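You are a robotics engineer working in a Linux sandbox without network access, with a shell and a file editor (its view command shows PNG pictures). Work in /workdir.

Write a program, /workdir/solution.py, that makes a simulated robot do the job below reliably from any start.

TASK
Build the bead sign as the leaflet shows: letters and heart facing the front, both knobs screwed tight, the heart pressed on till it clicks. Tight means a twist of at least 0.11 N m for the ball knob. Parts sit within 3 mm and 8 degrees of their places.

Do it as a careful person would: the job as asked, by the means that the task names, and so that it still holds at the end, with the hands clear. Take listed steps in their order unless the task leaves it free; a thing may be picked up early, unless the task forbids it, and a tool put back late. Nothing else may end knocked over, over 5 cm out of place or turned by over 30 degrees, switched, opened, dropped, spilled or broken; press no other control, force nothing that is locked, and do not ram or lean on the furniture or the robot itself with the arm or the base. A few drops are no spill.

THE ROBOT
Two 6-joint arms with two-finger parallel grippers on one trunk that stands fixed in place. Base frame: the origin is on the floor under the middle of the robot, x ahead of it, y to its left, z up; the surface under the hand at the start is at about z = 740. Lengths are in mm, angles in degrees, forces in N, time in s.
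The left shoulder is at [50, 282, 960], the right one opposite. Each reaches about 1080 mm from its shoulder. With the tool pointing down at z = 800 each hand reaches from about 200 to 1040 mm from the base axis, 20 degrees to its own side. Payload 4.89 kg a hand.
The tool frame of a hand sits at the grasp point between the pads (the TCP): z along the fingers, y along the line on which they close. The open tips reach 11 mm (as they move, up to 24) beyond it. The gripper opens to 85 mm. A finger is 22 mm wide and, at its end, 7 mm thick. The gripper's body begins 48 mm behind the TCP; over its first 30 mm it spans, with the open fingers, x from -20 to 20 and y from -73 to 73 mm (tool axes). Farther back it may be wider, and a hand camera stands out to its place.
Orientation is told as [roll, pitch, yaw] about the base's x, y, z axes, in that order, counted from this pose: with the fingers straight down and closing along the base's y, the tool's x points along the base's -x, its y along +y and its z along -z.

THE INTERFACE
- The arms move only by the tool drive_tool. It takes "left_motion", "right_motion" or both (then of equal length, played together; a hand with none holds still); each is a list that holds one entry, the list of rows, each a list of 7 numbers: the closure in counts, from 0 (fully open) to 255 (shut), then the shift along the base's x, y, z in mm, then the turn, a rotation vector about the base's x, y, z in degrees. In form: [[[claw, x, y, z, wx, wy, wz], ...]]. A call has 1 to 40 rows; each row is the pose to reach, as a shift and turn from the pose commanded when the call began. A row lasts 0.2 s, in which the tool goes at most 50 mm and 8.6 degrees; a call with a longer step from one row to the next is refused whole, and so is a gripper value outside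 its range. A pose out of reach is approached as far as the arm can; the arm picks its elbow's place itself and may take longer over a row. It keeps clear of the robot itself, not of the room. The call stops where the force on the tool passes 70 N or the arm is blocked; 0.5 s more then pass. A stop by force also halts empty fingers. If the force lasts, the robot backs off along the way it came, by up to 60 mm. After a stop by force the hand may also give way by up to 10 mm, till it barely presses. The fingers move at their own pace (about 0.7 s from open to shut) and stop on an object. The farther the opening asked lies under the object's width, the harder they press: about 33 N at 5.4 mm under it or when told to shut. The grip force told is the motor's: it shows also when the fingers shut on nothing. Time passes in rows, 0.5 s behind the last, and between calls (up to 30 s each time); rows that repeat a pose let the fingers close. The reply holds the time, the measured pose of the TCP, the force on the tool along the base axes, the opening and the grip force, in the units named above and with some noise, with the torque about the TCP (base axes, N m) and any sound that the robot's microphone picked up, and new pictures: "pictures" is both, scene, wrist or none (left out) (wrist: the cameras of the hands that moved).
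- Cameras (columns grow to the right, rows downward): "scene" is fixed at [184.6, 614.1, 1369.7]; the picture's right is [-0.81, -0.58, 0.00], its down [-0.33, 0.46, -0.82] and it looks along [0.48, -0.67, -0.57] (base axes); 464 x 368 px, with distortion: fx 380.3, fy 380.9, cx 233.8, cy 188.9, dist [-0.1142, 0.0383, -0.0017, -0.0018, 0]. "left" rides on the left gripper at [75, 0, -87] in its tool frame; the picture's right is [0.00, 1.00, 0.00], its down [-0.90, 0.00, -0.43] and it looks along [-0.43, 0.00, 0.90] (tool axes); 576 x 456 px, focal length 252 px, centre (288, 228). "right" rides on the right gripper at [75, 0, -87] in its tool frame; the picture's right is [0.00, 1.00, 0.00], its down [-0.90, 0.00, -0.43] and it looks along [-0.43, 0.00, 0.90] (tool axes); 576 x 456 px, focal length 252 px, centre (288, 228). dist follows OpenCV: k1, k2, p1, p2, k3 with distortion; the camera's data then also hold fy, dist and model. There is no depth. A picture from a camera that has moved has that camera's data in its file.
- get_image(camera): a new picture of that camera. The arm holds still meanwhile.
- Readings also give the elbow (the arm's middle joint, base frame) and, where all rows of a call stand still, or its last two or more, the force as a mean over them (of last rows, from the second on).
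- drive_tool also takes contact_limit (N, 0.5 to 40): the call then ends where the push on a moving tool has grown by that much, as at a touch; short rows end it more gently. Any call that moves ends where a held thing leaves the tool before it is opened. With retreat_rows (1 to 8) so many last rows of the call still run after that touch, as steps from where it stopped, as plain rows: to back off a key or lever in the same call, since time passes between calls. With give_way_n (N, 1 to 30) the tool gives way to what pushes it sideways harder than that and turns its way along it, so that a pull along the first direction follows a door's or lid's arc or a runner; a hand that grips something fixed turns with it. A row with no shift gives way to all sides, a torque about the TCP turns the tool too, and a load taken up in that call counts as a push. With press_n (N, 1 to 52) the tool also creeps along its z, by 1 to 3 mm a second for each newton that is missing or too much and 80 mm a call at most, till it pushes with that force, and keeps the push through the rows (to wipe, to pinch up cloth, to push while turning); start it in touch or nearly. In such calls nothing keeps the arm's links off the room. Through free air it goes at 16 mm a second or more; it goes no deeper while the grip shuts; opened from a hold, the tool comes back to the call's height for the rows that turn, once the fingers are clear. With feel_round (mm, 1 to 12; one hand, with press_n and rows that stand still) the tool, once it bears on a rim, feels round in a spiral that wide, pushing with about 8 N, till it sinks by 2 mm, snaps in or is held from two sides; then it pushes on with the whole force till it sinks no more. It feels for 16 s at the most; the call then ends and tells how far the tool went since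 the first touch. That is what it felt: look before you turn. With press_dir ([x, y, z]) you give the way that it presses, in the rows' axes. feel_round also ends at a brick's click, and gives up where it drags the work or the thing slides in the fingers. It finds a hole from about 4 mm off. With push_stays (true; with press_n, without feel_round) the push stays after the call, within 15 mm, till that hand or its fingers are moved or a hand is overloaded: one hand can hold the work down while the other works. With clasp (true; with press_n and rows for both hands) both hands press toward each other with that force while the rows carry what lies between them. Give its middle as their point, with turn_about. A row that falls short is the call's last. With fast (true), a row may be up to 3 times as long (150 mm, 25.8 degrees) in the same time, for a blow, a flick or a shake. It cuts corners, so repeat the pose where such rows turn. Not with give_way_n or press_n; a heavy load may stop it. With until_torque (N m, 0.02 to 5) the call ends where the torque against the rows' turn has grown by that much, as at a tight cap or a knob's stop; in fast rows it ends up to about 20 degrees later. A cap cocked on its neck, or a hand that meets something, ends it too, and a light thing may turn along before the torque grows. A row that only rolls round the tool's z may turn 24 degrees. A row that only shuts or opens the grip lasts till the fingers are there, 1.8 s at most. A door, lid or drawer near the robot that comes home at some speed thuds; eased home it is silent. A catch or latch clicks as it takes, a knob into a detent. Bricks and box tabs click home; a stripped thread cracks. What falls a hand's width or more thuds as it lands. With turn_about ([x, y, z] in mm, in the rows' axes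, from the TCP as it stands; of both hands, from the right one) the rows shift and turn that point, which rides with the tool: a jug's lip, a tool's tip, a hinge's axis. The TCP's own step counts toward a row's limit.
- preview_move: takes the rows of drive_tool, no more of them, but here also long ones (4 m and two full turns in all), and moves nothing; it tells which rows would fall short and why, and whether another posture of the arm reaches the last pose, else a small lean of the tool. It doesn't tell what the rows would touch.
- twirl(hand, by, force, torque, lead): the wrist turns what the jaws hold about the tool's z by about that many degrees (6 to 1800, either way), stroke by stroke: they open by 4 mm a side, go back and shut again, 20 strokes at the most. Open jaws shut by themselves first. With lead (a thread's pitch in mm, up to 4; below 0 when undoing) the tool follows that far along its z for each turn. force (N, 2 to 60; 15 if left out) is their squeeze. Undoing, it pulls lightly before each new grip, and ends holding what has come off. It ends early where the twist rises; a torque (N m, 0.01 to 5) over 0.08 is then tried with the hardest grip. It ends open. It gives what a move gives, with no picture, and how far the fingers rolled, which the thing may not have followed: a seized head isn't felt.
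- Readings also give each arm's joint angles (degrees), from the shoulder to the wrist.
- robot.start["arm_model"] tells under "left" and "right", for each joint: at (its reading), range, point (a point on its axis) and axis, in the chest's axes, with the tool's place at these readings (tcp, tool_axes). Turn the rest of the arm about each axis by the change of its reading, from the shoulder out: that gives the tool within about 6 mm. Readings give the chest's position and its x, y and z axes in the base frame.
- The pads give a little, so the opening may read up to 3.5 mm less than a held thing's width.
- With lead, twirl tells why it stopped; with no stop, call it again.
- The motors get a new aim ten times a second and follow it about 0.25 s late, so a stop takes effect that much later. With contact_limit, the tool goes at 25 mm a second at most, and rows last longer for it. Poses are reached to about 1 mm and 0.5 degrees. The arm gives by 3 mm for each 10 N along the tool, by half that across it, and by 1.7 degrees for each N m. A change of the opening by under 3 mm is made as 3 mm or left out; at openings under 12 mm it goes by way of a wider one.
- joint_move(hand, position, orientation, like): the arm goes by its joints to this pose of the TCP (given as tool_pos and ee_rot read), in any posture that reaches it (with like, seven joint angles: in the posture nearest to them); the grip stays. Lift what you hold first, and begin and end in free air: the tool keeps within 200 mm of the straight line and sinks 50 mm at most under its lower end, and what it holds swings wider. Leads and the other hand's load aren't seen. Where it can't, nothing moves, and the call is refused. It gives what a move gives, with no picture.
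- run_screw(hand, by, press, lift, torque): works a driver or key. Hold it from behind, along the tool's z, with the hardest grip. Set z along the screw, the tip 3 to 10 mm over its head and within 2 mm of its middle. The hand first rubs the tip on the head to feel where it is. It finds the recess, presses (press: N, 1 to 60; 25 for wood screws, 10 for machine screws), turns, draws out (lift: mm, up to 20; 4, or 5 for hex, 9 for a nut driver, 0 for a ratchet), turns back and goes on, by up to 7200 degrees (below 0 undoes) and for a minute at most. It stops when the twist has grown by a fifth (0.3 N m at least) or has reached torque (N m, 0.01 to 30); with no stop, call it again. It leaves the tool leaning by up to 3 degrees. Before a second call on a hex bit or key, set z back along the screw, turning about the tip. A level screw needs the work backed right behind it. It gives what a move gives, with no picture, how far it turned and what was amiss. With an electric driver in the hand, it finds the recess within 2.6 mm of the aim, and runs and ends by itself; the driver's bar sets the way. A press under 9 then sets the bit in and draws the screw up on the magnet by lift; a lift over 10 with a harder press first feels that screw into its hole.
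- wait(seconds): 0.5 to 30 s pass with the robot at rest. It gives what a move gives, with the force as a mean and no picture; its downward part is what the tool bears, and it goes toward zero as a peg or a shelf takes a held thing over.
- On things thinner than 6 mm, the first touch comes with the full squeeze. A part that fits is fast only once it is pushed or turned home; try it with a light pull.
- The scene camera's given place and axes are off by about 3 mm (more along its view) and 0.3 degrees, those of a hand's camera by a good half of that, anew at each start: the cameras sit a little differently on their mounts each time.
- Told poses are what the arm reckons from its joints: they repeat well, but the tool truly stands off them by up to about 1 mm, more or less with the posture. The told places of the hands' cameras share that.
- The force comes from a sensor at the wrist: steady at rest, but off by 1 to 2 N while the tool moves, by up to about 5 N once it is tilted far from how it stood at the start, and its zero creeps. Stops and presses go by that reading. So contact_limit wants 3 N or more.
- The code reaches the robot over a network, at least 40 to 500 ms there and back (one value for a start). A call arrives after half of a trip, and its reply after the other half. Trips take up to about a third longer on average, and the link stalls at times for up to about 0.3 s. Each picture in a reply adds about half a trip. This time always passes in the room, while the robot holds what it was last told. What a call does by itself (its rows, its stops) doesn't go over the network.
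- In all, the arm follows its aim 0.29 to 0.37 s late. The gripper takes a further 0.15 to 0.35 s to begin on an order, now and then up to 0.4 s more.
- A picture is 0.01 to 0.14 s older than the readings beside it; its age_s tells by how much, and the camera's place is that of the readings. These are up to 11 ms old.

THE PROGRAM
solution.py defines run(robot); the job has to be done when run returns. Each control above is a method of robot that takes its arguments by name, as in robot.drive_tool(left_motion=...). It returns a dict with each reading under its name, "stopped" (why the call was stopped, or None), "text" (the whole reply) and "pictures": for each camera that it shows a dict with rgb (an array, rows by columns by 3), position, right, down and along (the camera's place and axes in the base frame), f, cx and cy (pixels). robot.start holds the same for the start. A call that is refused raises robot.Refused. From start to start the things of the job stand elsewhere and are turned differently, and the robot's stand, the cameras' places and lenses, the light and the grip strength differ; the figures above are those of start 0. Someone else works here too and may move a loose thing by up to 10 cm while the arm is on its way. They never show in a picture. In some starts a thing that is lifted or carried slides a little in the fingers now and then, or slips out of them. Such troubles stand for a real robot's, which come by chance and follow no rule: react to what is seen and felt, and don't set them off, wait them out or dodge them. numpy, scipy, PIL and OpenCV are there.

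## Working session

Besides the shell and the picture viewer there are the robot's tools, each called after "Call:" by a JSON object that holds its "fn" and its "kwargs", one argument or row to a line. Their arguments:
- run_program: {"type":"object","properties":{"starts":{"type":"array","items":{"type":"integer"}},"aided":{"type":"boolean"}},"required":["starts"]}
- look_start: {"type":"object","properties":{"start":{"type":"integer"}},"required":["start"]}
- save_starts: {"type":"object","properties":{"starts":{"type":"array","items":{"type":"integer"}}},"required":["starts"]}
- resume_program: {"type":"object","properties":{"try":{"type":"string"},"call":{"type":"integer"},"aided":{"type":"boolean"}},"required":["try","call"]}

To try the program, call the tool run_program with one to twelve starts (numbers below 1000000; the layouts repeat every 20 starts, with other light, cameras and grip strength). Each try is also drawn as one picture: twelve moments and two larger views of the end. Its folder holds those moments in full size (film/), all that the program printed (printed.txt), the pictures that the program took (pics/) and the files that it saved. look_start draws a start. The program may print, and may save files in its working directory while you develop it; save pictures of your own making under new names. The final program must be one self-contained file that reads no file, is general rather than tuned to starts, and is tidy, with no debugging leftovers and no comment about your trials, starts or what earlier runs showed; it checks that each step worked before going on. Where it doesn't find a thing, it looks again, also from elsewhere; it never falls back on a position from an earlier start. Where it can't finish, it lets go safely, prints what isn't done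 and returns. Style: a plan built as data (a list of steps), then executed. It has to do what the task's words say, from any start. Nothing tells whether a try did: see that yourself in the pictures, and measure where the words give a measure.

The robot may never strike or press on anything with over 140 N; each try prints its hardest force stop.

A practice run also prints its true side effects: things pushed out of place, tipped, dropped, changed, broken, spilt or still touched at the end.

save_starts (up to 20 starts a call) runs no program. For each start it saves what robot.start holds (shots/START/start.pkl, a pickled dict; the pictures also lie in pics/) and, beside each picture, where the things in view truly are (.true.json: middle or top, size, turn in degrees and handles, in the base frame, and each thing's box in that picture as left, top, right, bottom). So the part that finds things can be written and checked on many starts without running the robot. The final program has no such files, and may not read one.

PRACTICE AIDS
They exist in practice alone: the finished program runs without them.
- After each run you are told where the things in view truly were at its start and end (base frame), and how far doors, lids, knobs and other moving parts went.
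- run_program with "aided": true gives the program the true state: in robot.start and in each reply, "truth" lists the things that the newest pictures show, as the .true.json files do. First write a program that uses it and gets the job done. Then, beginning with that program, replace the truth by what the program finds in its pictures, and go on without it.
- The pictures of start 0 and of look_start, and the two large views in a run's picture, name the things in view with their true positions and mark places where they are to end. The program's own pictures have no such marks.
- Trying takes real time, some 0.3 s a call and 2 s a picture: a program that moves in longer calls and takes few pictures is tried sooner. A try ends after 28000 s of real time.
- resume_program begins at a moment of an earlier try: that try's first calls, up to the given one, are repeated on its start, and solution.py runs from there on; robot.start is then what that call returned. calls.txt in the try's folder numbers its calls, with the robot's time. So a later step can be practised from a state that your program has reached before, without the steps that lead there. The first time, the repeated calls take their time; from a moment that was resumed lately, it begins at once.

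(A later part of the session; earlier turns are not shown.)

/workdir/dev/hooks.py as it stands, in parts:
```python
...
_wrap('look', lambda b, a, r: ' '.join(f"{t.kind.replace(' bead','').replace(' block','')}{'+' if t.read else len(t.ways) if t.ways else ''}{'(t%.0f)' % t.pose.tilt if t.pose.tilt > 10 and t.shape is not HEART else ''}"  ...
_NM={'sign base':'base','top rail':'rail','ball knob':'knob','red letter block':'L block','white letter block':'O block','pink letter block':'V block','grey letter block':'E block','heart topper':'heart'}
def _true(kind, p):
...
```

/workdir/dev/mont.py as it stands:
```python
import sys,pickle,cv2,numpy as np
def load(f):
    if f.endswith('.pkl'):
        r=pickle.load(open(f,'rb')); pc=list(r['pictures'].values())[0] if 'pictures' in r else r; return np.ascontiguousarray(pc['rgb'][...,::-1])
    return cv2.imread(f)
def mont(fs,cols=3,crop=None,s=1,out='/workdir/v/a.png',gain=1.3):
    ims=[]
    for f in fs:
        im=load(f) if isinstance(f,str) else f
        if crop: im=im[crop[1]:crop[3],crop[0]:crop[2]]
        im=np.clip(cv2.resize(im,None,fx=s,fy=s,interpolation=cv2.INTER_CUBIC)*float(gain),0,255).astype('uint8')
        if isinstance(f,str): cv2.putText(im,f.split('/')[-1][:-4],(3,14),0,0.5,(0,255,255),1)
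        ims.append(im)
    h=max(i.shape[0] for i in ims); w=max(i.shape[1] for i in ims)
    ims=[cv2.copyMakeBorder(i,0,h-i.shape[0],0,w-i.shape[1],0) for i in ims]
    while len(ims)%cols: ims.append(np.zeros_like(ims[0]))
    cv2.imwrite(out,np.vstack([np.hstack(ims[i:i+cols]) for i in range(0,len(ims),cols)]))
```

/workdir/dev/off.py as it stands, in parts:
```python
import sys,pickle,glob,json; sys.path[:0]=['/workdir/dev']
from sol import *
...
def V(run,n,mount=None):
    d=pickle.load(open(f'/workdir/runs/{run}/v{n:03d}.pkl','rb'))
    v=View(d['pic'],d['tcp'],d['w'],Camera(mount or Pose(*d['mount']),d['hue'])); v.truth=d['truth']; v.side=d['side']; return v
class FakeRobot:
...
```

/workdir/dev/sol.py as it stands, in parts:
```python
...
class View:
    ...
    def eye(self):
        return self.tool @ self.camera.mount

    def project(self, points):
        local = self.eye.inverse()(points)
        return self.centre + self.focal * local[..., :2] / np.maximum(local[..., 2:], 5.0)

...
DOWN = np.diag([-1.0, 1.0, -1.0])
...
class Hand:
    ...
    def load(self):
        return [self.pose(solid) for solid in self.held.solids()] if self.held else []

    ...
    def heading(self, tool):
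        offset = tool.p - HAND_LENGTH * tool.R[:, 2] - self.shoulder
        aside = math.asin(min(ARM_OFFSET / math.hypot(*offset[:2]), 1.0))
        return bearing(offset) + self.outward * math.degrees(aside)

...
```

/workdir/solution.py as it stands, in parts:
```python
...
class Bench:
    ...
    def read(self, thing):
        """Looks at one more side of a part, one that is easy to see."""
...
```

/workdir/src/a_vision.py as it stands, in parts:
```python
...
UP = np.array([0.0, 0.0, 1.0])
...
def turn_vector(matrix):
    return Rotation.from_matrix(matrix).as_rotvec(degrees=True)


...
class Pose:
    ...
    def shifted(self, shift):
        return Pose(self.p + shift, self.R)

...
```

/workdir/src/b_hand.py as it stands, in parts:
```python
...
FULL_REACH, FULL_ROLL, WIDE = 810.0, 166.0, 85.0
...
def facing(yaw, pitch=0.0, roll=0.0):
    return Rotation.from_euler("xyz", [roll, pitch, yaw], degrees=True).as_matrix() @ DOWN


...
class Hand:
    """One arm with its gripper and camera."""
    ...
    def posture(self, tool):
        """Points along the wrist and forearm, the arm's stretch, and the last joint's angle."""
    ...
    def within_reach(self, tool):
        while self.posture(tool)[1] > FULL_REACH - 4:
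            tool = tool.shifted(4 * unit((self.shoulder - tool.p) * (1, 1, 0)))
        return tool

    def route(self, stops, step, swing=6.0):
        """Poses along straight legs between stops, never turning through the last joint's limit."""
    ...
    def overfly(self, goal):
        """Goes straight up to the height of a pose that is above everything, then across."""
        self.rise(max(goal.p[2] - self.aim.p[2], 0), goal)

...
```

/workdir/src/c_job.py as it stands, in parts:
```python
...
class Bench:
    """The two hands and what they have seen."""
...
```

```bash
cd /workdir; n=$(grep -n "== step 10" runs/020_start9/log.txt | head -1 | cut -d: -f1); sed -n "$((n-3)),\$p" runs/020_start9/log.txt | cut -c1-230 | head -70
```

```text
  look rail knob white+ white+ E+ /10
   fit[sight_base] base v40 ag 0.85 d[-0.22, -0.34, -0.28] w[-0.05, 0.08, 0.01] -> [583.8 -22.1 739.7] r[ -0.    0.1 -86.7]
   fit[check_seated] O block v40 ag 0.97 d[-0.17, 0.58, 1.64] w[-0.15, -0.02, 0.2] -> [581.8  11.4 822.4] r[ -0.   -0.1 -86.5]
== step 10 thread (Seat(kind='V block', x=33.0, z=60.0, tip=139.0, yaw=0.0),) call 166 t413
   #167 t416 drive l n3  p[581.9  11.  958.3] r[  0.1  -0.6 -86.9] F[-0.7 -0.1 -1.3] Tz-0.030 w84.7 
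   #168 t420 drive l n15  p[424.9 387.  940.1] r[   0.1  -24.9 -126. ] F[ 0.3  0.3 -1.9] Tz0.030 w84.7 
   #169 t421 drive l n2 {'pictures': 'wrist'} p[424.9 387.1 940.1] r[   0.1  -24.9 -126. ] F[ 0.   0.4 -1.9] Tz0.040 w84.7 
   view 41
  look rail V+ /10
  choose V block [411.6 369.6 761. ] r[  0.   0. 144.] cost 2.1 right pick [411.6 369.6 786.3] r[  0.   0. -36.] direct True
   #170 t424 drive r n3  p[ 340.1 -339.6 1059.7] r[0.  0.3 0. ] F[ 0.1 -0.2 -0.3] Tz0.000 w58.0 
   #171 t429 drive l n21  p[ 362.7  352.6 1060.2] r[  0.3  -6.9 -34.3] F[-0.7  0.2 -1.1] Tz-0.010 w84.7 
   #172 t431 drive l n7  p[ 340.4  339.6 1060.2] r[0.1 0.3 0. ] F[-0.6  0.2 -1.2] Tz-0.020 w84.7 
   #173 t436 drive r n21  p[ 395.2  276.1 1064.1] r[  4.6   2.3 -28.7] F[ -4.9 -31.4   6.7] Tz2.060 w58.0 right hand out of reach, approached as far as the arm can: row 20 (row 20: the arm would meet the other arm; short by 34.0 m
   #175 t437 drive l n2  p[ 342.4  344.4 1058.5] r[-4.2  0.9  0. ] F[ 5.6 30.7 -8.1] Tz-0.060 w84.7 
   #176 t439 drive r n2  p[ 395.2  276.8 1063.8] r[  4.6   2.3 -28.7] F[ -5.2 -31.2   6.5] Tz2.040 w58.0 
   #177 t441 drive r n3  p[ 395.   276.4 1064.2] r[  4.3   2.2 -28.6] F[ -5.2 -30.7   5.6] Tz2.010 w84.7 
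   #178 t442 drive r n2 {'pictures': 'wrist'} p[ 395.   276.4 1064.2] r[  4.3   2.2 -28.6] F[ -5.8 -30.7   5.4] Tz2.000 w84.7 
   view 42
  look  /10
   #179 t446 drive r n13  p[ 584.4  -17.6 1055.3] r[-5.1  7.7 -3.7] F[0.6 0.2 0.1] Tz-0.010 w84.7 
   #180 t447 drive r n2 {'pictures': 'wrist'} p[ 584.3  -17.4 1055.3] r[-5.1  7.6 -3.7] F[0.7 0.5 0. ] Tz0.000 w84.7 
   view 43
  look rail pink+ pink+ knob white+ white+ heart E+ /10
   fit[agreement] base v43 ag 0.85 d[0.25, -0.35, -0.59] w[-0.01, 0.01, 0.12] -> [584.  -22.4 739.4] r[ -0.   -0.  -86.6]
   fit[agreement] base v43 ag 0.85 d[0.25, -0.36, -0.59] w[-0.01, 0.01, 0.13] -> [584.  -22.4 739.4] r[ -0.   -0.  -86.6]
== step 10 thread (Seat(kind='V block', x=33.0, z=60.0, tip=139.0, yaw=0.0),) call 180 t447
  choose V block [411.6 369.6 761. ] r[  0.   0. 144.] cost 1.8 right pick [411.6 369.6 786.3] r[  0.   0. -36.] direct True
   #181 t450 drive r n3  p[ 584.4  -17.5 1055.3] r[-5.1  7.6 -3.7] F[0.2 0.3 0. ] Tz0.000 w58.0 
   #182 t453 drive r n21  p[ 436.7  302.4 1056.3] r[  4.9   4.4 -27.5] F[ 3.2  0.3 -1.7] Tz0.000 w58.0 right hand out of reach, approached as far as the arm can: row 12 (row 12: the arm would meet the other arm; short by 4.0 mm an
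!! SETBACK the right arm was stopped: stopped in row 13 (left hand): the force on the tool passed its limit at 97 N (the readings are from after the stop) (hand on the other arm); the commanded pose is now the measured one
   #183 t455 drive l n2  p[ 342.4  350.4 1070.1] r[-5.3 -3.9  1.8] F[-1.1  0.8 -0.8] Tz-0.010 w84.7 stops so far: 1, the hardest at 97 N
!! SETBACK the left arm fell short
   #184 t456 drive l n2  p[ 342.4  350.4 1070.1] r[-5.3 -3.9  1.8] F[-1.3  0.9 -1.1] Tz-0.010 w84.7 stops so far: 1, the hardest at 97 N
   #185 t457 drive r n2  p[ 434.5  299.7 1061.5] r[  4.    3.7 -28.7] F[ 0.5 -0.7 -1. ] Tz0.040 w58.0 stops so far: 1, the hardest at 97 N
   #186 t459 drive r n3  p[ 434.5  299.7 1061.4] r[  4.    3.7 -28.7] F[ 0.5 -0.4 -0.8] Tz0.010 w84.7 stops so far: 1, the hardest at 97 N
   #187 t461 drive r n2 {'pictures': 'wrist'} p[ 434.5  299.7 1061.4] r[  4.    3.7 -28.7] F[ 0.5 -0.4 -0.8] Tz0.010 w84.7 stops so far: 1, the hardest at 97 N
   view 44
  look rail heart E+ V+ /10
   #188 t464 drive r n13  p[ 583.6  -22.3 1059.8] r[-0.2  9.8 -0.2] F[ 0.2  0.5 -0.6] Tz0.010 w84.7 stops so far: 1, the hardest at 97 N
   #189 t466 drive r n2 {'pictures': 'wrist'} p[ 583.6  -22.1 1059.8] r[-0.2  9.8 -0.2] F[ 0.3  0.8 -0.5] Tz0.020 w84.7 stops so far: 1, the hardest at 97 N
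   view 45
  look rail pink+ pink+ knob white+ white+ heart E+ V+ /10
   fit[agreement] base v45 ag 0.84 d[0.43, -0.2, -0.56] w[-0.01, 0.01, 0.17] -> [584.2 -22.3 739.4] r[ -0.   -0.  -86.5]
   fit[agreement] base v45 ag 0.84 d[0.44, -0.21, -0.57] w[-0.01, 0.01, 0.18] -> [584.2 -22.3 739.4] r[ -0.   -0.  -86.5]
== step 10 thread (Seat(kind='V block', x=33.0, z=60.0, tip=139.0, yaw=0.0),) call 189 t466
  choose V block [412.8 370.2 760.9] r[ -0.  -0. 144.] cost 1.8 right pick [412.8 370.2 786.3] r[  0.   0. -36.] direct True
   #190 t468 drive r n3  p[ 583.6  -22.2 1059.9] r[-0.2  9.8 -0.2] F[ 0.4  0.8 -0.6] Tz0.010 w58.0 stops so far: 1, the hardest at 97 N
   #191 t472 drive r n21  p[ 424.1  314.9 1061.6] r[  3.    6.1 -30.3] F[ 0.8 -1.  -0.8] Tz-0.010 w58.0 right hand out of reach, approached as far as the arm can: row 13 (row 13: the arm would meet the other arm; short by 7.0 mm a
!! SETBACK the right arm was stopped: stopped in row 14 (left hand): the force on the tool passed its limit at 88 N (the readings are from after the stop) (hand on the other arm); the commanded pose is now the measured one
   #192 t473 drive l n2  p[ 342.7  361.4 1073.2] r[-9.3 -6.9  3. ] F[-0.4  1.  -1. ] Tz0.050 w84.7 stops so far: 2, the hardest at 97 N
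!! SETBACK the left arm fell short
   #193 t475 drive l n3  p[ 342.5  346.4 1073.2] r[-5.2 -4.5  1.6] F[-13.7  40.1  28.8] Tz0.610 w84.7 stops so far: 2, the hardest at 97 N
!! SETBACK the left arm fell short
   #194 t480 drive r n20  p[ 341.4 -340.7 1060.7] r[-0.1 -1.4 -0.5] F[ 0.2  0.4 -0.8] Tz-0.010 w58.0 stops so far: 2, the hardest at 97 N
```

```bash
cd /workdir; n=$(grep -n "fell short" runs/020_start2/log.txt | head -1 | cut -d: -f1); sed -n "$((n-14)),$((n+8))p" runs/020_start2/log.txt | cut -c1-330
```

```text
   #436 t1300 drive l n21  p[715.4  62.  995.5] r[   0.3   25.1 -103.2] F[-0.9  0.1  0.1] Tz-0.050 w51.5 
   #437 t1304 drive l n14  p[700.7 -63.6 955.7] r[  -0.2   68.4 -153.2] F[-0.5 -0.5 -0.1] Tz0.040 w51.5 
   #438 t1305 drive l n2 {'pictures': 'wrist'} p[700.7 -63.6 955.8] r[  -0.1   68.4 -153.1] F[-0.9 -0.4  0.1] Tz-0.010 w51.5 
   view 70
   TRUE held heart d[1.3, 0.2, 0.5] tilt 1 yaw 117.0 w51.5
   fit[sight_load] heart v70 ag 0.90 d[-0.27, 0.1, 0.06] w[0.06, 0.22, -0.42] -> [717.1 -55.4 953.7] r[   0.3    0.2 -152.9]
   fit[sight_crown] crown v70 ag 0.86 d[-1.63, -0.56, -0.2] w[0.01, 0.03, 0.26] -> [715.6 -55.7 871.8] r[  0.   -0.  117.5]
  line_up [715.7 -55.7 920.8] r[   0.     0.  -152.8] held [ 4.7  0.1 17.8] r[179.8  68.3 179.4]
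   #439 t1306 drive l n2  p[699.1 -63.9 940.4] r[  -1.2   68.5 -154.2] F[-1.2  0.2 -0.1] Tz-0.080 w51.5 
   #440 t1309 drive l n10 {'contact_limit': 4} p[699.3 -63.9 926. ] r[  -1.2   68.5 -154.2] F[-0.8  0.  -0.4] Tz-0.030 w51.5 
   TAP heart [715.6 -55.7] sunk 11.0
   #441 t1312 drive l n8 {'contact_limit': 6} p[699.3 -63.7 922.6] r[  -1.    68.3 -154. ] F[-0.3  0.3  5. ] Tz-0.060 w51.5 
   #442 t1314 drive l n3  p[699.3 -63.7 923. ] r[  -1.    68.3 -154. ] F[-0.9  0.1  0.4] Tz-0.060 w64.3 
   #443 t1315 drive l n3  p[699.3 -63.7 923. ] r[  -1.    68.3 -154. ] F[-0.9  0.2  0.4] Tz-0.070 w64.3 left hand out of reach, approached as far as the arm can: row 1 (row 1: the arm would meet the robot's body; short by 29.0 mm and 0.0 degrees)
!! SETBACK the left arm fell short
   #444 t1316 drive l n3  p[699.7 -63.6 934.3] r[  -1.1   68.3 -154.1] F[-0.8  0.4  0. ] Tz-0.100 w64.3 left hand out of reach, approached as far as the arm can: row 1 (row 1: the arm would meet the robot's body; short by 17.0 mm and 0.0 degrees)
!! SETBACK the left arm fell short
   #445 t1317 drive l n3  p[699.8 -63.6 934.5] r[  -1.    68.3 -154. ] F[-1.1  0.1  0.1] Tz-0.090 w64.3 left hand out of reach, approached as far as the arm can: row 1 (row 1: the arm would meet the robot's body; short by 23.0 mm and 0.0 degrees)
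!! SETBACK the left arm fell short
   #446 t1318 drive l n3  p[699.8 -63.6 934.5] r[  -1.1   68.3 -154. ] F[-0.8  0.1  0.2] Tz-0.070 w64.3 left hand out of reach, approached as far as the arm can: row 1 (row 1: the arm would meet the robot's body; short by 23.0 mm and 0.0 degrees)
!! SETBACK the left arm fell short
   #447 t1319 drive l n3  p[699.8 -63.6 934.5] r[  -1.    68.3 -154. ] F[-1.1  0.2 -0.3] Tz-0.100 w64.3 left hand out of reach, approached as far as the arm can: row 1 (row 1: the arm would meet the robot's body; short by 23.0 mm and 0.0 degrees)
!! SETBACK the left arm fell short
```

```bash
cd /workdir; n=$(grep -n "knob slipped" runs/020_start1/log.txt | head -1 | cut -d: -f1); sed -n "$((n-9)),$((n+40))p" runs/020_start1/log.txt | cut -c1-200 | grep -v "^   view"; grep -E "TRUE held knob" runs/020_start1/log.txt
```

```text
   #313 t894 drive r n2 {'pictures': 'wrist'} p[ 851.3 -359.1  828.2] r[  0.    0.1 -29.4] F[ 0.1 -0.6  0.1] Tz0.040 w46.4 
  look knob /2
  choose knob [ 850.3 -358.8  753. ] r[-0.   0.   0.9] cost 0.5 right pick [ 850.3 -358.8  768.4] r[  0.    0.  -29.1] direct True
   #314 t896 drive r n2  p[ 850.  -358.8  828.9] r[  0.    0.1 -28.9] F[ 0.2 -0.4  0.1] Tz0.040 w46.4 
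   #315 t900 drive r n16 {'contact_limit': 7} p[ 849.9 -358.6  768.4] r[  0.    0.1 -28.9] F[ 0.5 -0.6  0.6] Tz0.040 w46.4 
   #316 t902 drive r n3  p[ 849.9 -358.5  768.6] r[  0.    0.1 -28.9] F[ 0.4 -0.5  0.7] Tz0.040 w29.7 
   #317 t903 drive r n3  p[ 850.  -358.7  823. ] r[  0.    0.1 -28.9] F[ 0.  -0.5 -0.4] Tz0.020 w29.7 
   #318 t906 drive r n14  p[ 780.  -263.6  940.4] r[  0.2   0.  -52.3] F[ 0.  -0.5 -0.1] Tz0.040 w0.0 heard: thud | stopped in row 9 (right hand): the held thing left the tool; the commanded pose is n
!! SETBACK the knob slipped out of the fingers
   #319 t907 drive l n2  p[ 340.1  339.7 1059.9] r[ 0.1 -0.1  0.1] F[-0.2  0.1 -0.9] Tz0.010 w85.1 
   #320 t909 drive r n3  p[ 779.6 -263.5  980. ] r[  0.2   0.1 -52.2] F[-0.2 -0.4 -0.3] Tz0.020 w0.0 
   #321 t911 drive r n3  p[ 779.6 -263.4  979.9] r[  0.2   0.1 -52.2] F[-0.5 -0.6 -0.6] Tz0.010 w84.7 
   #322 t912 drive r n2 {'pictures': 'wrist'} p[ 779.6 -263.5  979.9] r[  0.2   0.1 -52.2] F[ 0.  -0.6 -0.5] Tz0.020 w84.7 
  look knob /2
   #323 t916 drive r n14  p[ 687.2  -83.7 1059.4] r[ 0.  10.  -0.2] F[-0.3 -0.3 -0.1] Tz0.010 w84.7 
   #324 t917 drive r n2 {'pictures': 'wrist'} p[ 687.   -83.5 1059.8] r[ 0.   9.9 -0.3] F[-0.3 -0.5  0. ] Tz0.000 w84.7 
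  look heart knob /2
   fit[agreement] base v68 ag 0.95 d[-0.49, 0.06, -0.31] w[-0.0, 0.0, -0.04] -> [686.7 -83.6 739.7] r[ -0.   -0.  -72.7]
   fit[agreement] base v68 ag 0.96 d[-0.51, 0.08, -0.29] w[-0.0, 0.0, -0.04] -> [686.7 -83.6 739.7] r[ -0.   -0.  -72.7]
== step 18 screw_on (Seat(kind='knob', x=99.0, z=139.0, tip=147.0, yaw=0.0),) call 324 t917
  choose knob [ 732.4 -325.1  753. ] r[-0.   0.   5.5] cost 0.9 right pick [ 732.4 -325.1  768.4] r[0.  0.  5.5] direct True
   #325 t920 drive r n3  p[ 687.   -83.5 1059.8] r[ 0.   9.9 -0.3] F[-0.4 -0.4 -0.1] Tz0.010 w46.0 
   #326 t924 drive r n16  p[ 732.3 -325.2  828.6] r[ 0.2 -0.1  5.4] F[ 0.5 -0.2  0.4] Tz0.040 w46.0 
   #327 t925 drive r n2 {'pictures': 'wrist'} p[ 732.3 -325.2  828.7] r[ 0.2 -0.1  5.4] F[ 0.2 -0.1  0.2] Tz0.030 w46.0 
  look knob /2
  choose knob [ 733.  -322.9  753.2] r[-0.   0.   8.4] cost 0.5 right pick [ 733.  -322.9  768.6] r[0.  0.  8.4] direct True
   #328 t927 drive r n2  p[ 732.9 -322.5  828.9] r[ 0.2 -0.2  8.2] F[ 0.2 -0.4  0.1] Tz0.040 w46.0 
   #329 t931 drive r n16 {'contact_limit': 7} p[ 732.9 -322.4  768.7] r[ 0.2 -0.1  8.2] F[ 0.  -0.2  0.6] Tz0.040 w46.0 
   #330 t933 drive r n3  p[ 733.  -322.4  768.9] r[ 0.2 -0.2  8.2] F[0.3 0.1 0.8] Tz0.040 w29.7 
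   #331 t934 drive r n3  p[ 733.3 -322.4  823.2] r[ 0.2 -0.2  8.2] F[ 0.2 -0.3 -0.6] Tz0.020 w29.7 
   #332 t939 drive r n19  p[ 716.3 -178.   940.7] r[ -0.1  -0.1 -72.8] F[-0.2 -1.  -0.3] Tz0.020 w29.7 
   #333 t940 drive r n2 {'pictures': 'wrist'} p[ 716.3 -178.2  940.6] r[ -0.1  -0.1 -72.7] F[-0.2 -0.8  0.1] Tz0.020 w29.7 
   TRUE held knob d[-0.9, 0.5, -0.1] tilt 97 yaw 13.0 w29.7
   fit[sight_load] knob v70 ag 0.89 d[-0.35, 0.18, -0.22] w[0.04, 0.13, -0.0] -> [ 716.5 -178.5  925.1] r[ -0.2   0.  -72.8]
   fit[sight_base] base v70 ag 0.95 d[-0.1, 0.33, -0.07] w[-0.01, 0.01, -0.07] -> [687.5 -83.5 739.9] r[ -0.    0.  -72.8]
  line_up [ 716.9 -178.1  891.9] r[  0.    0.  -72.8] held [-0.3  0.2 15.5] r[180.   -0.1 180. ]
   #334 t942 drive r n2  p[ 720.8 -176.5  919.4] r[ -0.1  -0.1 -72.7] F[ 0.3 -0.2  0.2] Tz0.040 w29.7 
   #335 t944 drive r n7 {'contact_limit': 4} p[ 720.9 -176.4  915.6] r[ -0.1  -0.1 -72.7] F[ 0.7 -0.2  0.8] Tz0.040 w29.7 stopped in row 6 (right hand): the force on the tool changed by as much as was
   TAP knob [ 721.2 -176.7] sunk -0.2
   #336 t945 drive r n2  p[ 720.8 -176.6  918.8] r[ -0.1  -0.1 -72.7] F[-0.2 -0.3 -0.6] Tz0.030 w29.7 
   #337 t946 drive r n2  p[ 716.8 -178.   919.4] r[ -0.1  -0.1 -72.8] F[ 0.2  0.1 -0.6] Tz0.020 w29.7 
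   #338 t948 drive r n6 {'contact_limit': 4} p[ 717.  -177.7  915.9] r[ -0.1  -0.1 -72.7] F[ 0.8 -0.4  0.4] Tz0.030 w29.7 stopped in row 6 (right hand): the force on the tool changed by as much as was
   TAP knob [ 717.3 -178. ] sunk -0.3
   #339 t949 drive r n2  p[ 716.8 -177.8  917.9] r[ -0.1  -0.1 -72.7] F[ 0.1 -0.4 -0.6] Tz0.030 w29.7 
   #340 t951 drive r n2  p[ 715.9 -177.5  919.7] r[ -0.1  -0.1 -72.7] F[ 0.  -0.8 -0.2] Tz0.020 w29.7 
   TRUE held knob d[-0.1, -0.3, -0.3] tilt 0 yaw 30.0 w29.3
   TRUE held knob d[-0.9, 0.5, -0.1] tilt 97 yaw 13.0 w29.7
   TRUE held knob d[0.6, 0.9, -0.8] tilt 97 yaw 42.0 w31.2
   TRUE held knob d[1.0, 1.6, -0.7] tilt 97 yaw 41.0 w30.8
   TRUE held knob d[0.8, 1.3, -0.3] tilt 98 yaw 77.0 w30.8
```

```bash
cd /workdir; grep -nE "^   view|TRUE held knob|choose knob" runs/020_start1/log.txt | sed -n '/view 66/,$p' | cut -c1-70 | tr '\n' ';' | cut -c1-1800; cat > /tmp/k.py <<'E'
import sys; sys.path.insert(0,'/workdir/dev')
from off import *
ims=[]
for n in range(66,90):
    try: v=V('020_start1',n)
    except Exception: break
    for t in v.truth:
        if t['name']=='ball knob' and t['centre'][0]>0 and np.linalg.norm(t['centre']-v.eye.p)<200 and abs(t['centre'][2]-893)>3:
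            u=v.project(np.array(t['centre'],float)); r=int(252*24/np.linalg.norm(t['centre']-v.eye.p))
            im=cv2.getRectSubPix(v.rgb[...,::-1].copy(),(2*r,2*r),tuple(map(float,u)))
            im=cv2.resize((255*(im/255)**0.6).astype('u1'),(200,200),interpolation=cv2.INTER_CUBIC)
            cv2.putText(im,f"{n} t{t['tilt']} y{t['yaw']:.0f}",(3,14),0,.45,(0,255,255)); ims.append(im)
print(len(ims), t if 0 else [t for t in v.truth if t['name']=='ball knob'][-1])
mont(ims[:15],5,gain=1)
E
python3 /tmp/k.py
```

```text
589:   view 66;591:  choose knob [ 850.3 -358.8  753. ] r[-0.   0.   0.9] cost 0.5 ri;602:   view 67;606:   view 68;611:  choose knob [ 732.4 -325.1  753. ] r[-0.   0.   5.5] cost 0.9 ri;615:   view 69;617:  choose knob [ 733.  -322.9  753.2] r[-0.   0.   8.4] cost 0.5 ri;624:   view 70;625:   TRUE held knob d[-0.9, 0.5, -0.1] tilt 97 yaw 13.0 w29.7;700:   view 71;704:   view 72;709:  choose knob [502.1 -43.3 753. ] r[ 0.   0.  -0.7] cost 0.9 right;713:   view 73;715:  choose knob [504.6 -44.  753.1] r[-0.   0.  -1.2] cost 0.5 right;722:   view 74;723:   TRUE held knob d[0.6, 0.9, -0.8] tilt 97 yaw 42.0 w31.2;792:   view 75;799:   view 76;800:   TRUE held knob d[1.0, 1.6, -0.7] tilt 97 yaw 41.0 w30.8;875:   view 77;879:   view 78;884:  choose knob [496.3 -50.5 753. ] r[ 0.   0.  -1.7] cost 0.9 right;888:   view 79;890:  choose knob [499.1 -50.8 753. ] r[-0.   0.   0.6] cost 0.5 right;897:   view 80;898:   TRUE held knob d[0.8, 1.3, -0.3] tilt 98 yaw 77.0 w30.8;
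11 {'name': 'ball knob', 'centre': [718.0, -177.0, 927.0], 'size': [30.0, 30.0, 28.0], 'yaw': 77.0, 'tilt': 98, 'foot_top_z': [904.0, 949.0]}
```

View /workdir/v/a.png

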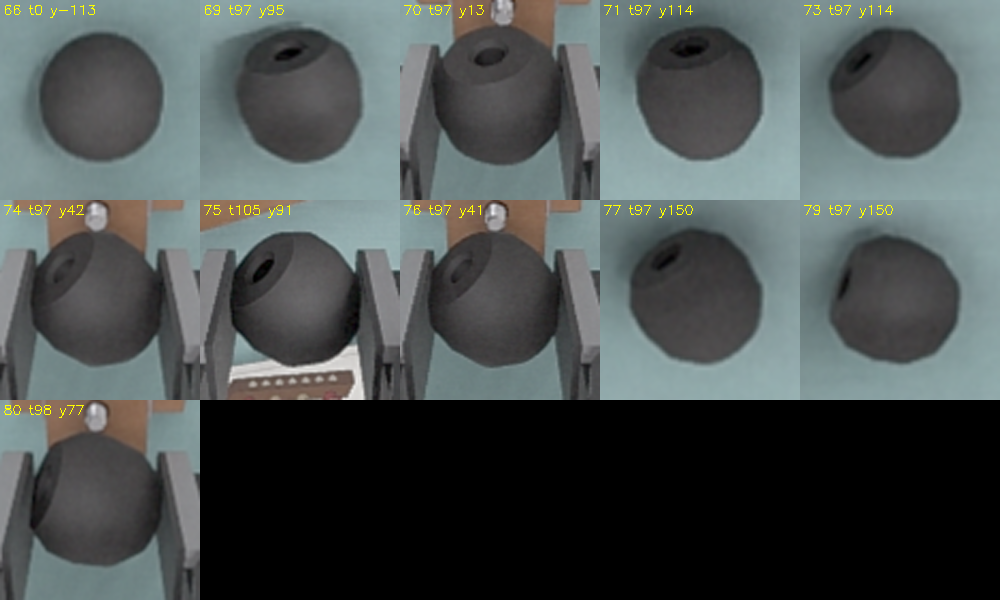

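```bash
cd /workdir
python3 - <<'E'
s=open('src/a_vision.py').read()+open('src/b_hand.py').read()
s+='''
import pickle,time
def run(robot):
    out=[]; rng=np.random.default_rng(1)
    H={s:Hand(robot,s) for s in ('left','right')}
    for h in H.values(): h.overfly(h.home)
    def prev(h,stops):
        poses=h.route([h.aim,*stops],120,25)
        rows=[[float(v) for v in (60,*(p.p-h.aim.p),*turn_vector(p.R@h.aim.R.T))] for p in poses]
        t=time.time()
        try: r=robot.preview_move(**{h.side+'_motion':[rows]})
        except robot.Refused as e: r={'text':'REFUSED '+str(e)}
        out.append((h.side,[(p.p,p.R) for p in poses],{k:v for k,v in r.items() if k!='pictures'},time.time()-t))
    h=H['left']
    p=Pose([699.3,-63.7,923],facing(-154,68.3,-1)); prev(h,[p.shifted(40*UP),p,p@Pose([0,0,-60])])
    prev(H['right'],[Pose([411,370,1060],facing(-36)),Pose([411,370,786],facing(-36))])
    for i in range(150):
        h=H[('left','right')[i%2]]
        for _ in range(100):
            p=Pose([rng.uniform(380,850),rng.uniform(-450,400),rng.uniform(790,950)],facing(rng.uniform(-180,180),rng.choice([0,rng.uniform(-70,70),rng.choice([-1,1])*rng.uniform(50,72)])))
            _,st,roll=h.posture(p)
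            if 260<st<FULL_REACH and abs(roll)<FULL_ROLL: break
        prev(h,[h.within_reach(p.shifted((1060-p.p[2])*UP)),p])
    pickle.dump(out,open('prev.pkl','wb'))
'''
open('solution.py','w').write(s)
E
```

```text
(no output)
```

Call:
{"fn": "run_program", "kwargs": {
  "starts": [2],
  "aided": true
}}

```text
start 2: the program ran to its end; ended at 36 s after 154 calls; force stops 0; side effects: none; picture: runs/021_start2/film.png
truly, at the start (base frame, mm): sign base middle [717.0, -55.0, 814.0], turned 117.0 degrees; red sign bead middle [479.0, -114.0, 751.0], turned -109.0 degrees; beige sign bead middle [638.0, -427.0, 751.0], turned -90.0 degrees; beige sign bead middle [709.0, -257.0, 751.0], turned -97.0 degrees; red sign bead middle [657.0, -288.0, 751.0], turned -56.0 degrees; pink sign bead middle [484.0, -266.0, 751.0], turned -90.0 degrees; white sign bead middle [572.0, -184.0, 751.0], turned -114.0 degrees; white sign bead middle [660.0, -342.0, 751.0], turned -101.0 degrees; pink sign bead middle [521.0, -193.0, 751.0], turned -114.0 degrees; red letter block middle [759.0, 364.0, 761.0], turned -156.0 degrees; white letter block middle [618.0, 347.0, 761.0], turned 50.0 degrees; pink letter block middle [565.0, 207.0, 761.0], turned -110.0 degrees; grey letter block middle [630.0, 272.0, 761.0], turned 89.0 degrees; top rail middle [559.0, -7.0, 754.0], turned -93.0 degrees; ball knob middle [847.0, -246.0, 754.0], turned -75.0 degrees; ball knob middle [762.0, -328.0, 754.0], turned 126.0 degrees
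truly, at the end (base frame, mm): sign base middle [717.0, -55.0, 814.0], turned 117.0 degrees; red sign bead middle [479.0, -114.0, 751.0], turned -109.0 degrees; beige sign bead middle [638.0, -427.0, 751.0], turned -90.0 degrees; beige sign bead middle [709.0, -257.0, 751.0], turned -97.0 degrees; red sign bead middle [657.0, -288.0, 751.0], turned -56.0 degrees; pink sign bead middle [484.0, -266.0, 751.0], turned -90.0 degrees; white sign bead middle [572.0, -184.0, 751.0], turned -114.0 degrees; white sign bead middle [660.0, -342.0, 751.0], turned -101.0 degrees; pink sign bead middle [521.0, -193.0, 751.0], turned -114.0 degrees; red letter block middle [759.0, 364.0, 761.0], turned -156.0 degrees; white letter block middle [618.0, 347.0, 761.0], turned 50.0 degrees; pink letter block middle [565.0, 207.0, 761.0], turned -110.0 degrees; grey letter block middle [630.0, 272.0, 761.0], turned 89.0 degrees; top rail middle [559.0, -7.0, 754.0], turned -93.0 degrees; ball knob middle [847.0, -246.0, 754.0], turned -75.0 degrees; ball knob middle [762.0, -328.0, 754.0], turned 126.0 degrees
```

```bash
cd /workdir; cat > /tmp/p.py <<'E'
import sys,re; sys.path.insert(0,'/workdir/dev')
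from off import *
O=pickle.load(open('/workdir/runs/021_start2/prev.pkl','rb'))
for o in O[:2]: print(len(o[1]),o[2],round(o[3],2))
print([o[2] for o in O if 'short' not in o[2]['text']][:1], np.mean([o[3] for o in O]))
b=Bench(FakeRobot())
for side,poses,r,t in O[2:]:
    h=b.hands[side]; p=Pose(*poses[-1]); hd=math.radians(h.heading(p)); fold=p.R[:,2]@np.array([-math.sin(hd),math.cos(hd),0])*h.outward
    _,st,roll=h.posture(p); e=Rotation.from_matrix(p.R@DOWN).as_euler('xyz',degrees=True)
    m=re.findall(r'row (\d+): ([^;]*); short by ([\d.]+) mm and ([\d.]+)',r['text'])
    if m or abs(fold)>0.8: print(side[0],p.p.round().astype(int),e[1:].round(),f'hd{math.degrees(hd):.0f} st{st:.0f} roll{roll:.0f} fold{fold:.2f} n{len(poses)}',[(a,w[-14:],d,g) for a,w,d,g in m[:1]+m[1:][-1:]])
E
python3 /tmp/p.py | cut -c1-700
```

```text
9 {'stopped': None, 'text': "left hand would fall short: row 7, 8, 9 (row 7: the arm would meet the robot's body; short by 70.0 mm and 23.0 degrees; no clear posture reaches the last pose from here; it does with the tool turned by [1.0, -11.0, -10.0] degrees about the base axes)", 'left hand would fall short': "row 7, 8, 9 (row 7: the arm would meet the robot's body; short by 70.0 mm and 23.0 degrees; no clear posture reaches the last pose from here; it does with the tool turned by [1.0, -11.0, -10.0] degrees about the base axes)", 'truth': [{'name': 'sign base', 'centre': [717.0, -55.0, 814.0], 'size': [300.0, 90.0, 147.0], 'yaw': 117.0, 'tilt': 0, 'foot_top_z': [740.0, 887.0]}, {'name': 'r
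9 {'stopped': None, 'text': 'right hand would fall short: row 6, 7, 8, 9 (row 6: the arm would meet the other arm; short by 83.0 mm and 4.0 degrees; no clear posture reaches the last pose from here; it does with the tool turned by [9.0, 12.0, 0.0] degrees about the base axes)', 'right hand would fall short': 'row 6, 7, 8, 9 (row 6: the arm would meet the other arm; short by 83.0 mm and 4.0 degrees; no clear posture reaches the last pose from here; it does with the tool turned by [9.0, 12.0, 0.0] degrees about the base axes)', 'truth': [{'name': 'sign base', 'centre': [717.0, -55.0, 814.0], 'size': [300.0, 90.0, 147.0], 'yaw': 117.0, 'tilt': 0, 'foot_top_z': [740.0, 887.0]}, {'name': 'red sig
[{'stopped': None, 'text': 'every row is in reach', 'every row is in reach': '', 'truth': [{'name': 'sign base', 'centre': [717.0, -55.0, 814.0], 'size': [300.0, 90.0, 147.0], 'yaw': 117.0, 'tilt': 0, 'foot_top_z': [740.0, 887.0]}, {'name': 'red sign bead', 'centre': [479.0, -114.0, 751.0], 'size': [27.0, 27.0, 22.0], 'yaw': -109.0, 'tilt': 0, 'foot_top_z': [740.0, 762.0]}, {'name': 'beige sign bead', 'centre': [638.0, -427.0, 751.0], 'size': [27.0, 27.0, 22.0], 'yaw': -90.0, 'tilt': 0, 'foot_top_z': [740.0, 762.0]}, {'name': 'beige sign bead', 'centre': [709.0, -257.0, 751.0], 'size': [27.0, 27.0, 22.0], 'yaw': -97.0, 'tilt': 0, 'foot_top_z': [740.0, 762.0]}, {'name': 'red sign bead', 'cent
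l [541  12 821] [  0. 179.] hd-28 st526 roll-153 fold0.00 n10 [('8', ' the shoulder)', '5.0', '31.0')]
r [639  24 870] [-60. -27.] hd42 st568 roll-53 fold0.81 n6 []
r [673 -26 796] [-68. 120.] hd5 st670 roll141 fold-0.84 n9 []
l [682  28 929] [ -55. -109.] hd-6 st624 roll-113 fold-0.80 n7 []
l [534 159 841] [66. 70.] hd9 st472 roll36 fold-0.80 n6 []
r [686 354 919] [ 66. -77.] hd31 st784 roll-128 fold-0.86 n9 []
l [636 110 808] [  68. -135.] hd-36 st530 roll-112 fold0.92 n10 [('7', "e robot's body", '30.0', '13.0')]
l [530 189 847] [55. 93.] hd13 st348 roll73 fold-0.80 n7 []
r [434  31 940] [  62. -173.] hd52 st375 roll155 fold0.63 n10 [('8', ' the shoulder)', '5.0', '28.0')]
l [405  79 891] [ 14. 180.] hd-33 st357 roll-148 fold0.13 n10 [('8', ' the shoulder)', '4.0', '33.0')]
r [607 123 917] [ -17. -161.] hd33 st758 roll166 fold-0.07 n10 [('8', ' the shoulder)', '5.0', '20.0')]
r [690  -9 816] [-69.  84.] hd5 st541 roll62 fold-0.92 n8 []
r [596  22 880] [  57. -169.] hd35 st451 roll166 fold0.35 n10 [('8', ' the shoulder)', '4.0', '18.0')]
l [470 250 879] [  66. -143.] hd-32 st284 roll-133 fold0.85 n9 [('7', "e robot's body", '18.0', '18.0')]
l [ 419 -402  795] [   0. -142.] hd-58 st791 roll-84 fold0.00 n9 [('6', ' the other arm', '71.0', '15.0')]
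l [ 448 -125  922] [58. 65.] hd-24 st488 roll89 fold-0.85 n6 []
```

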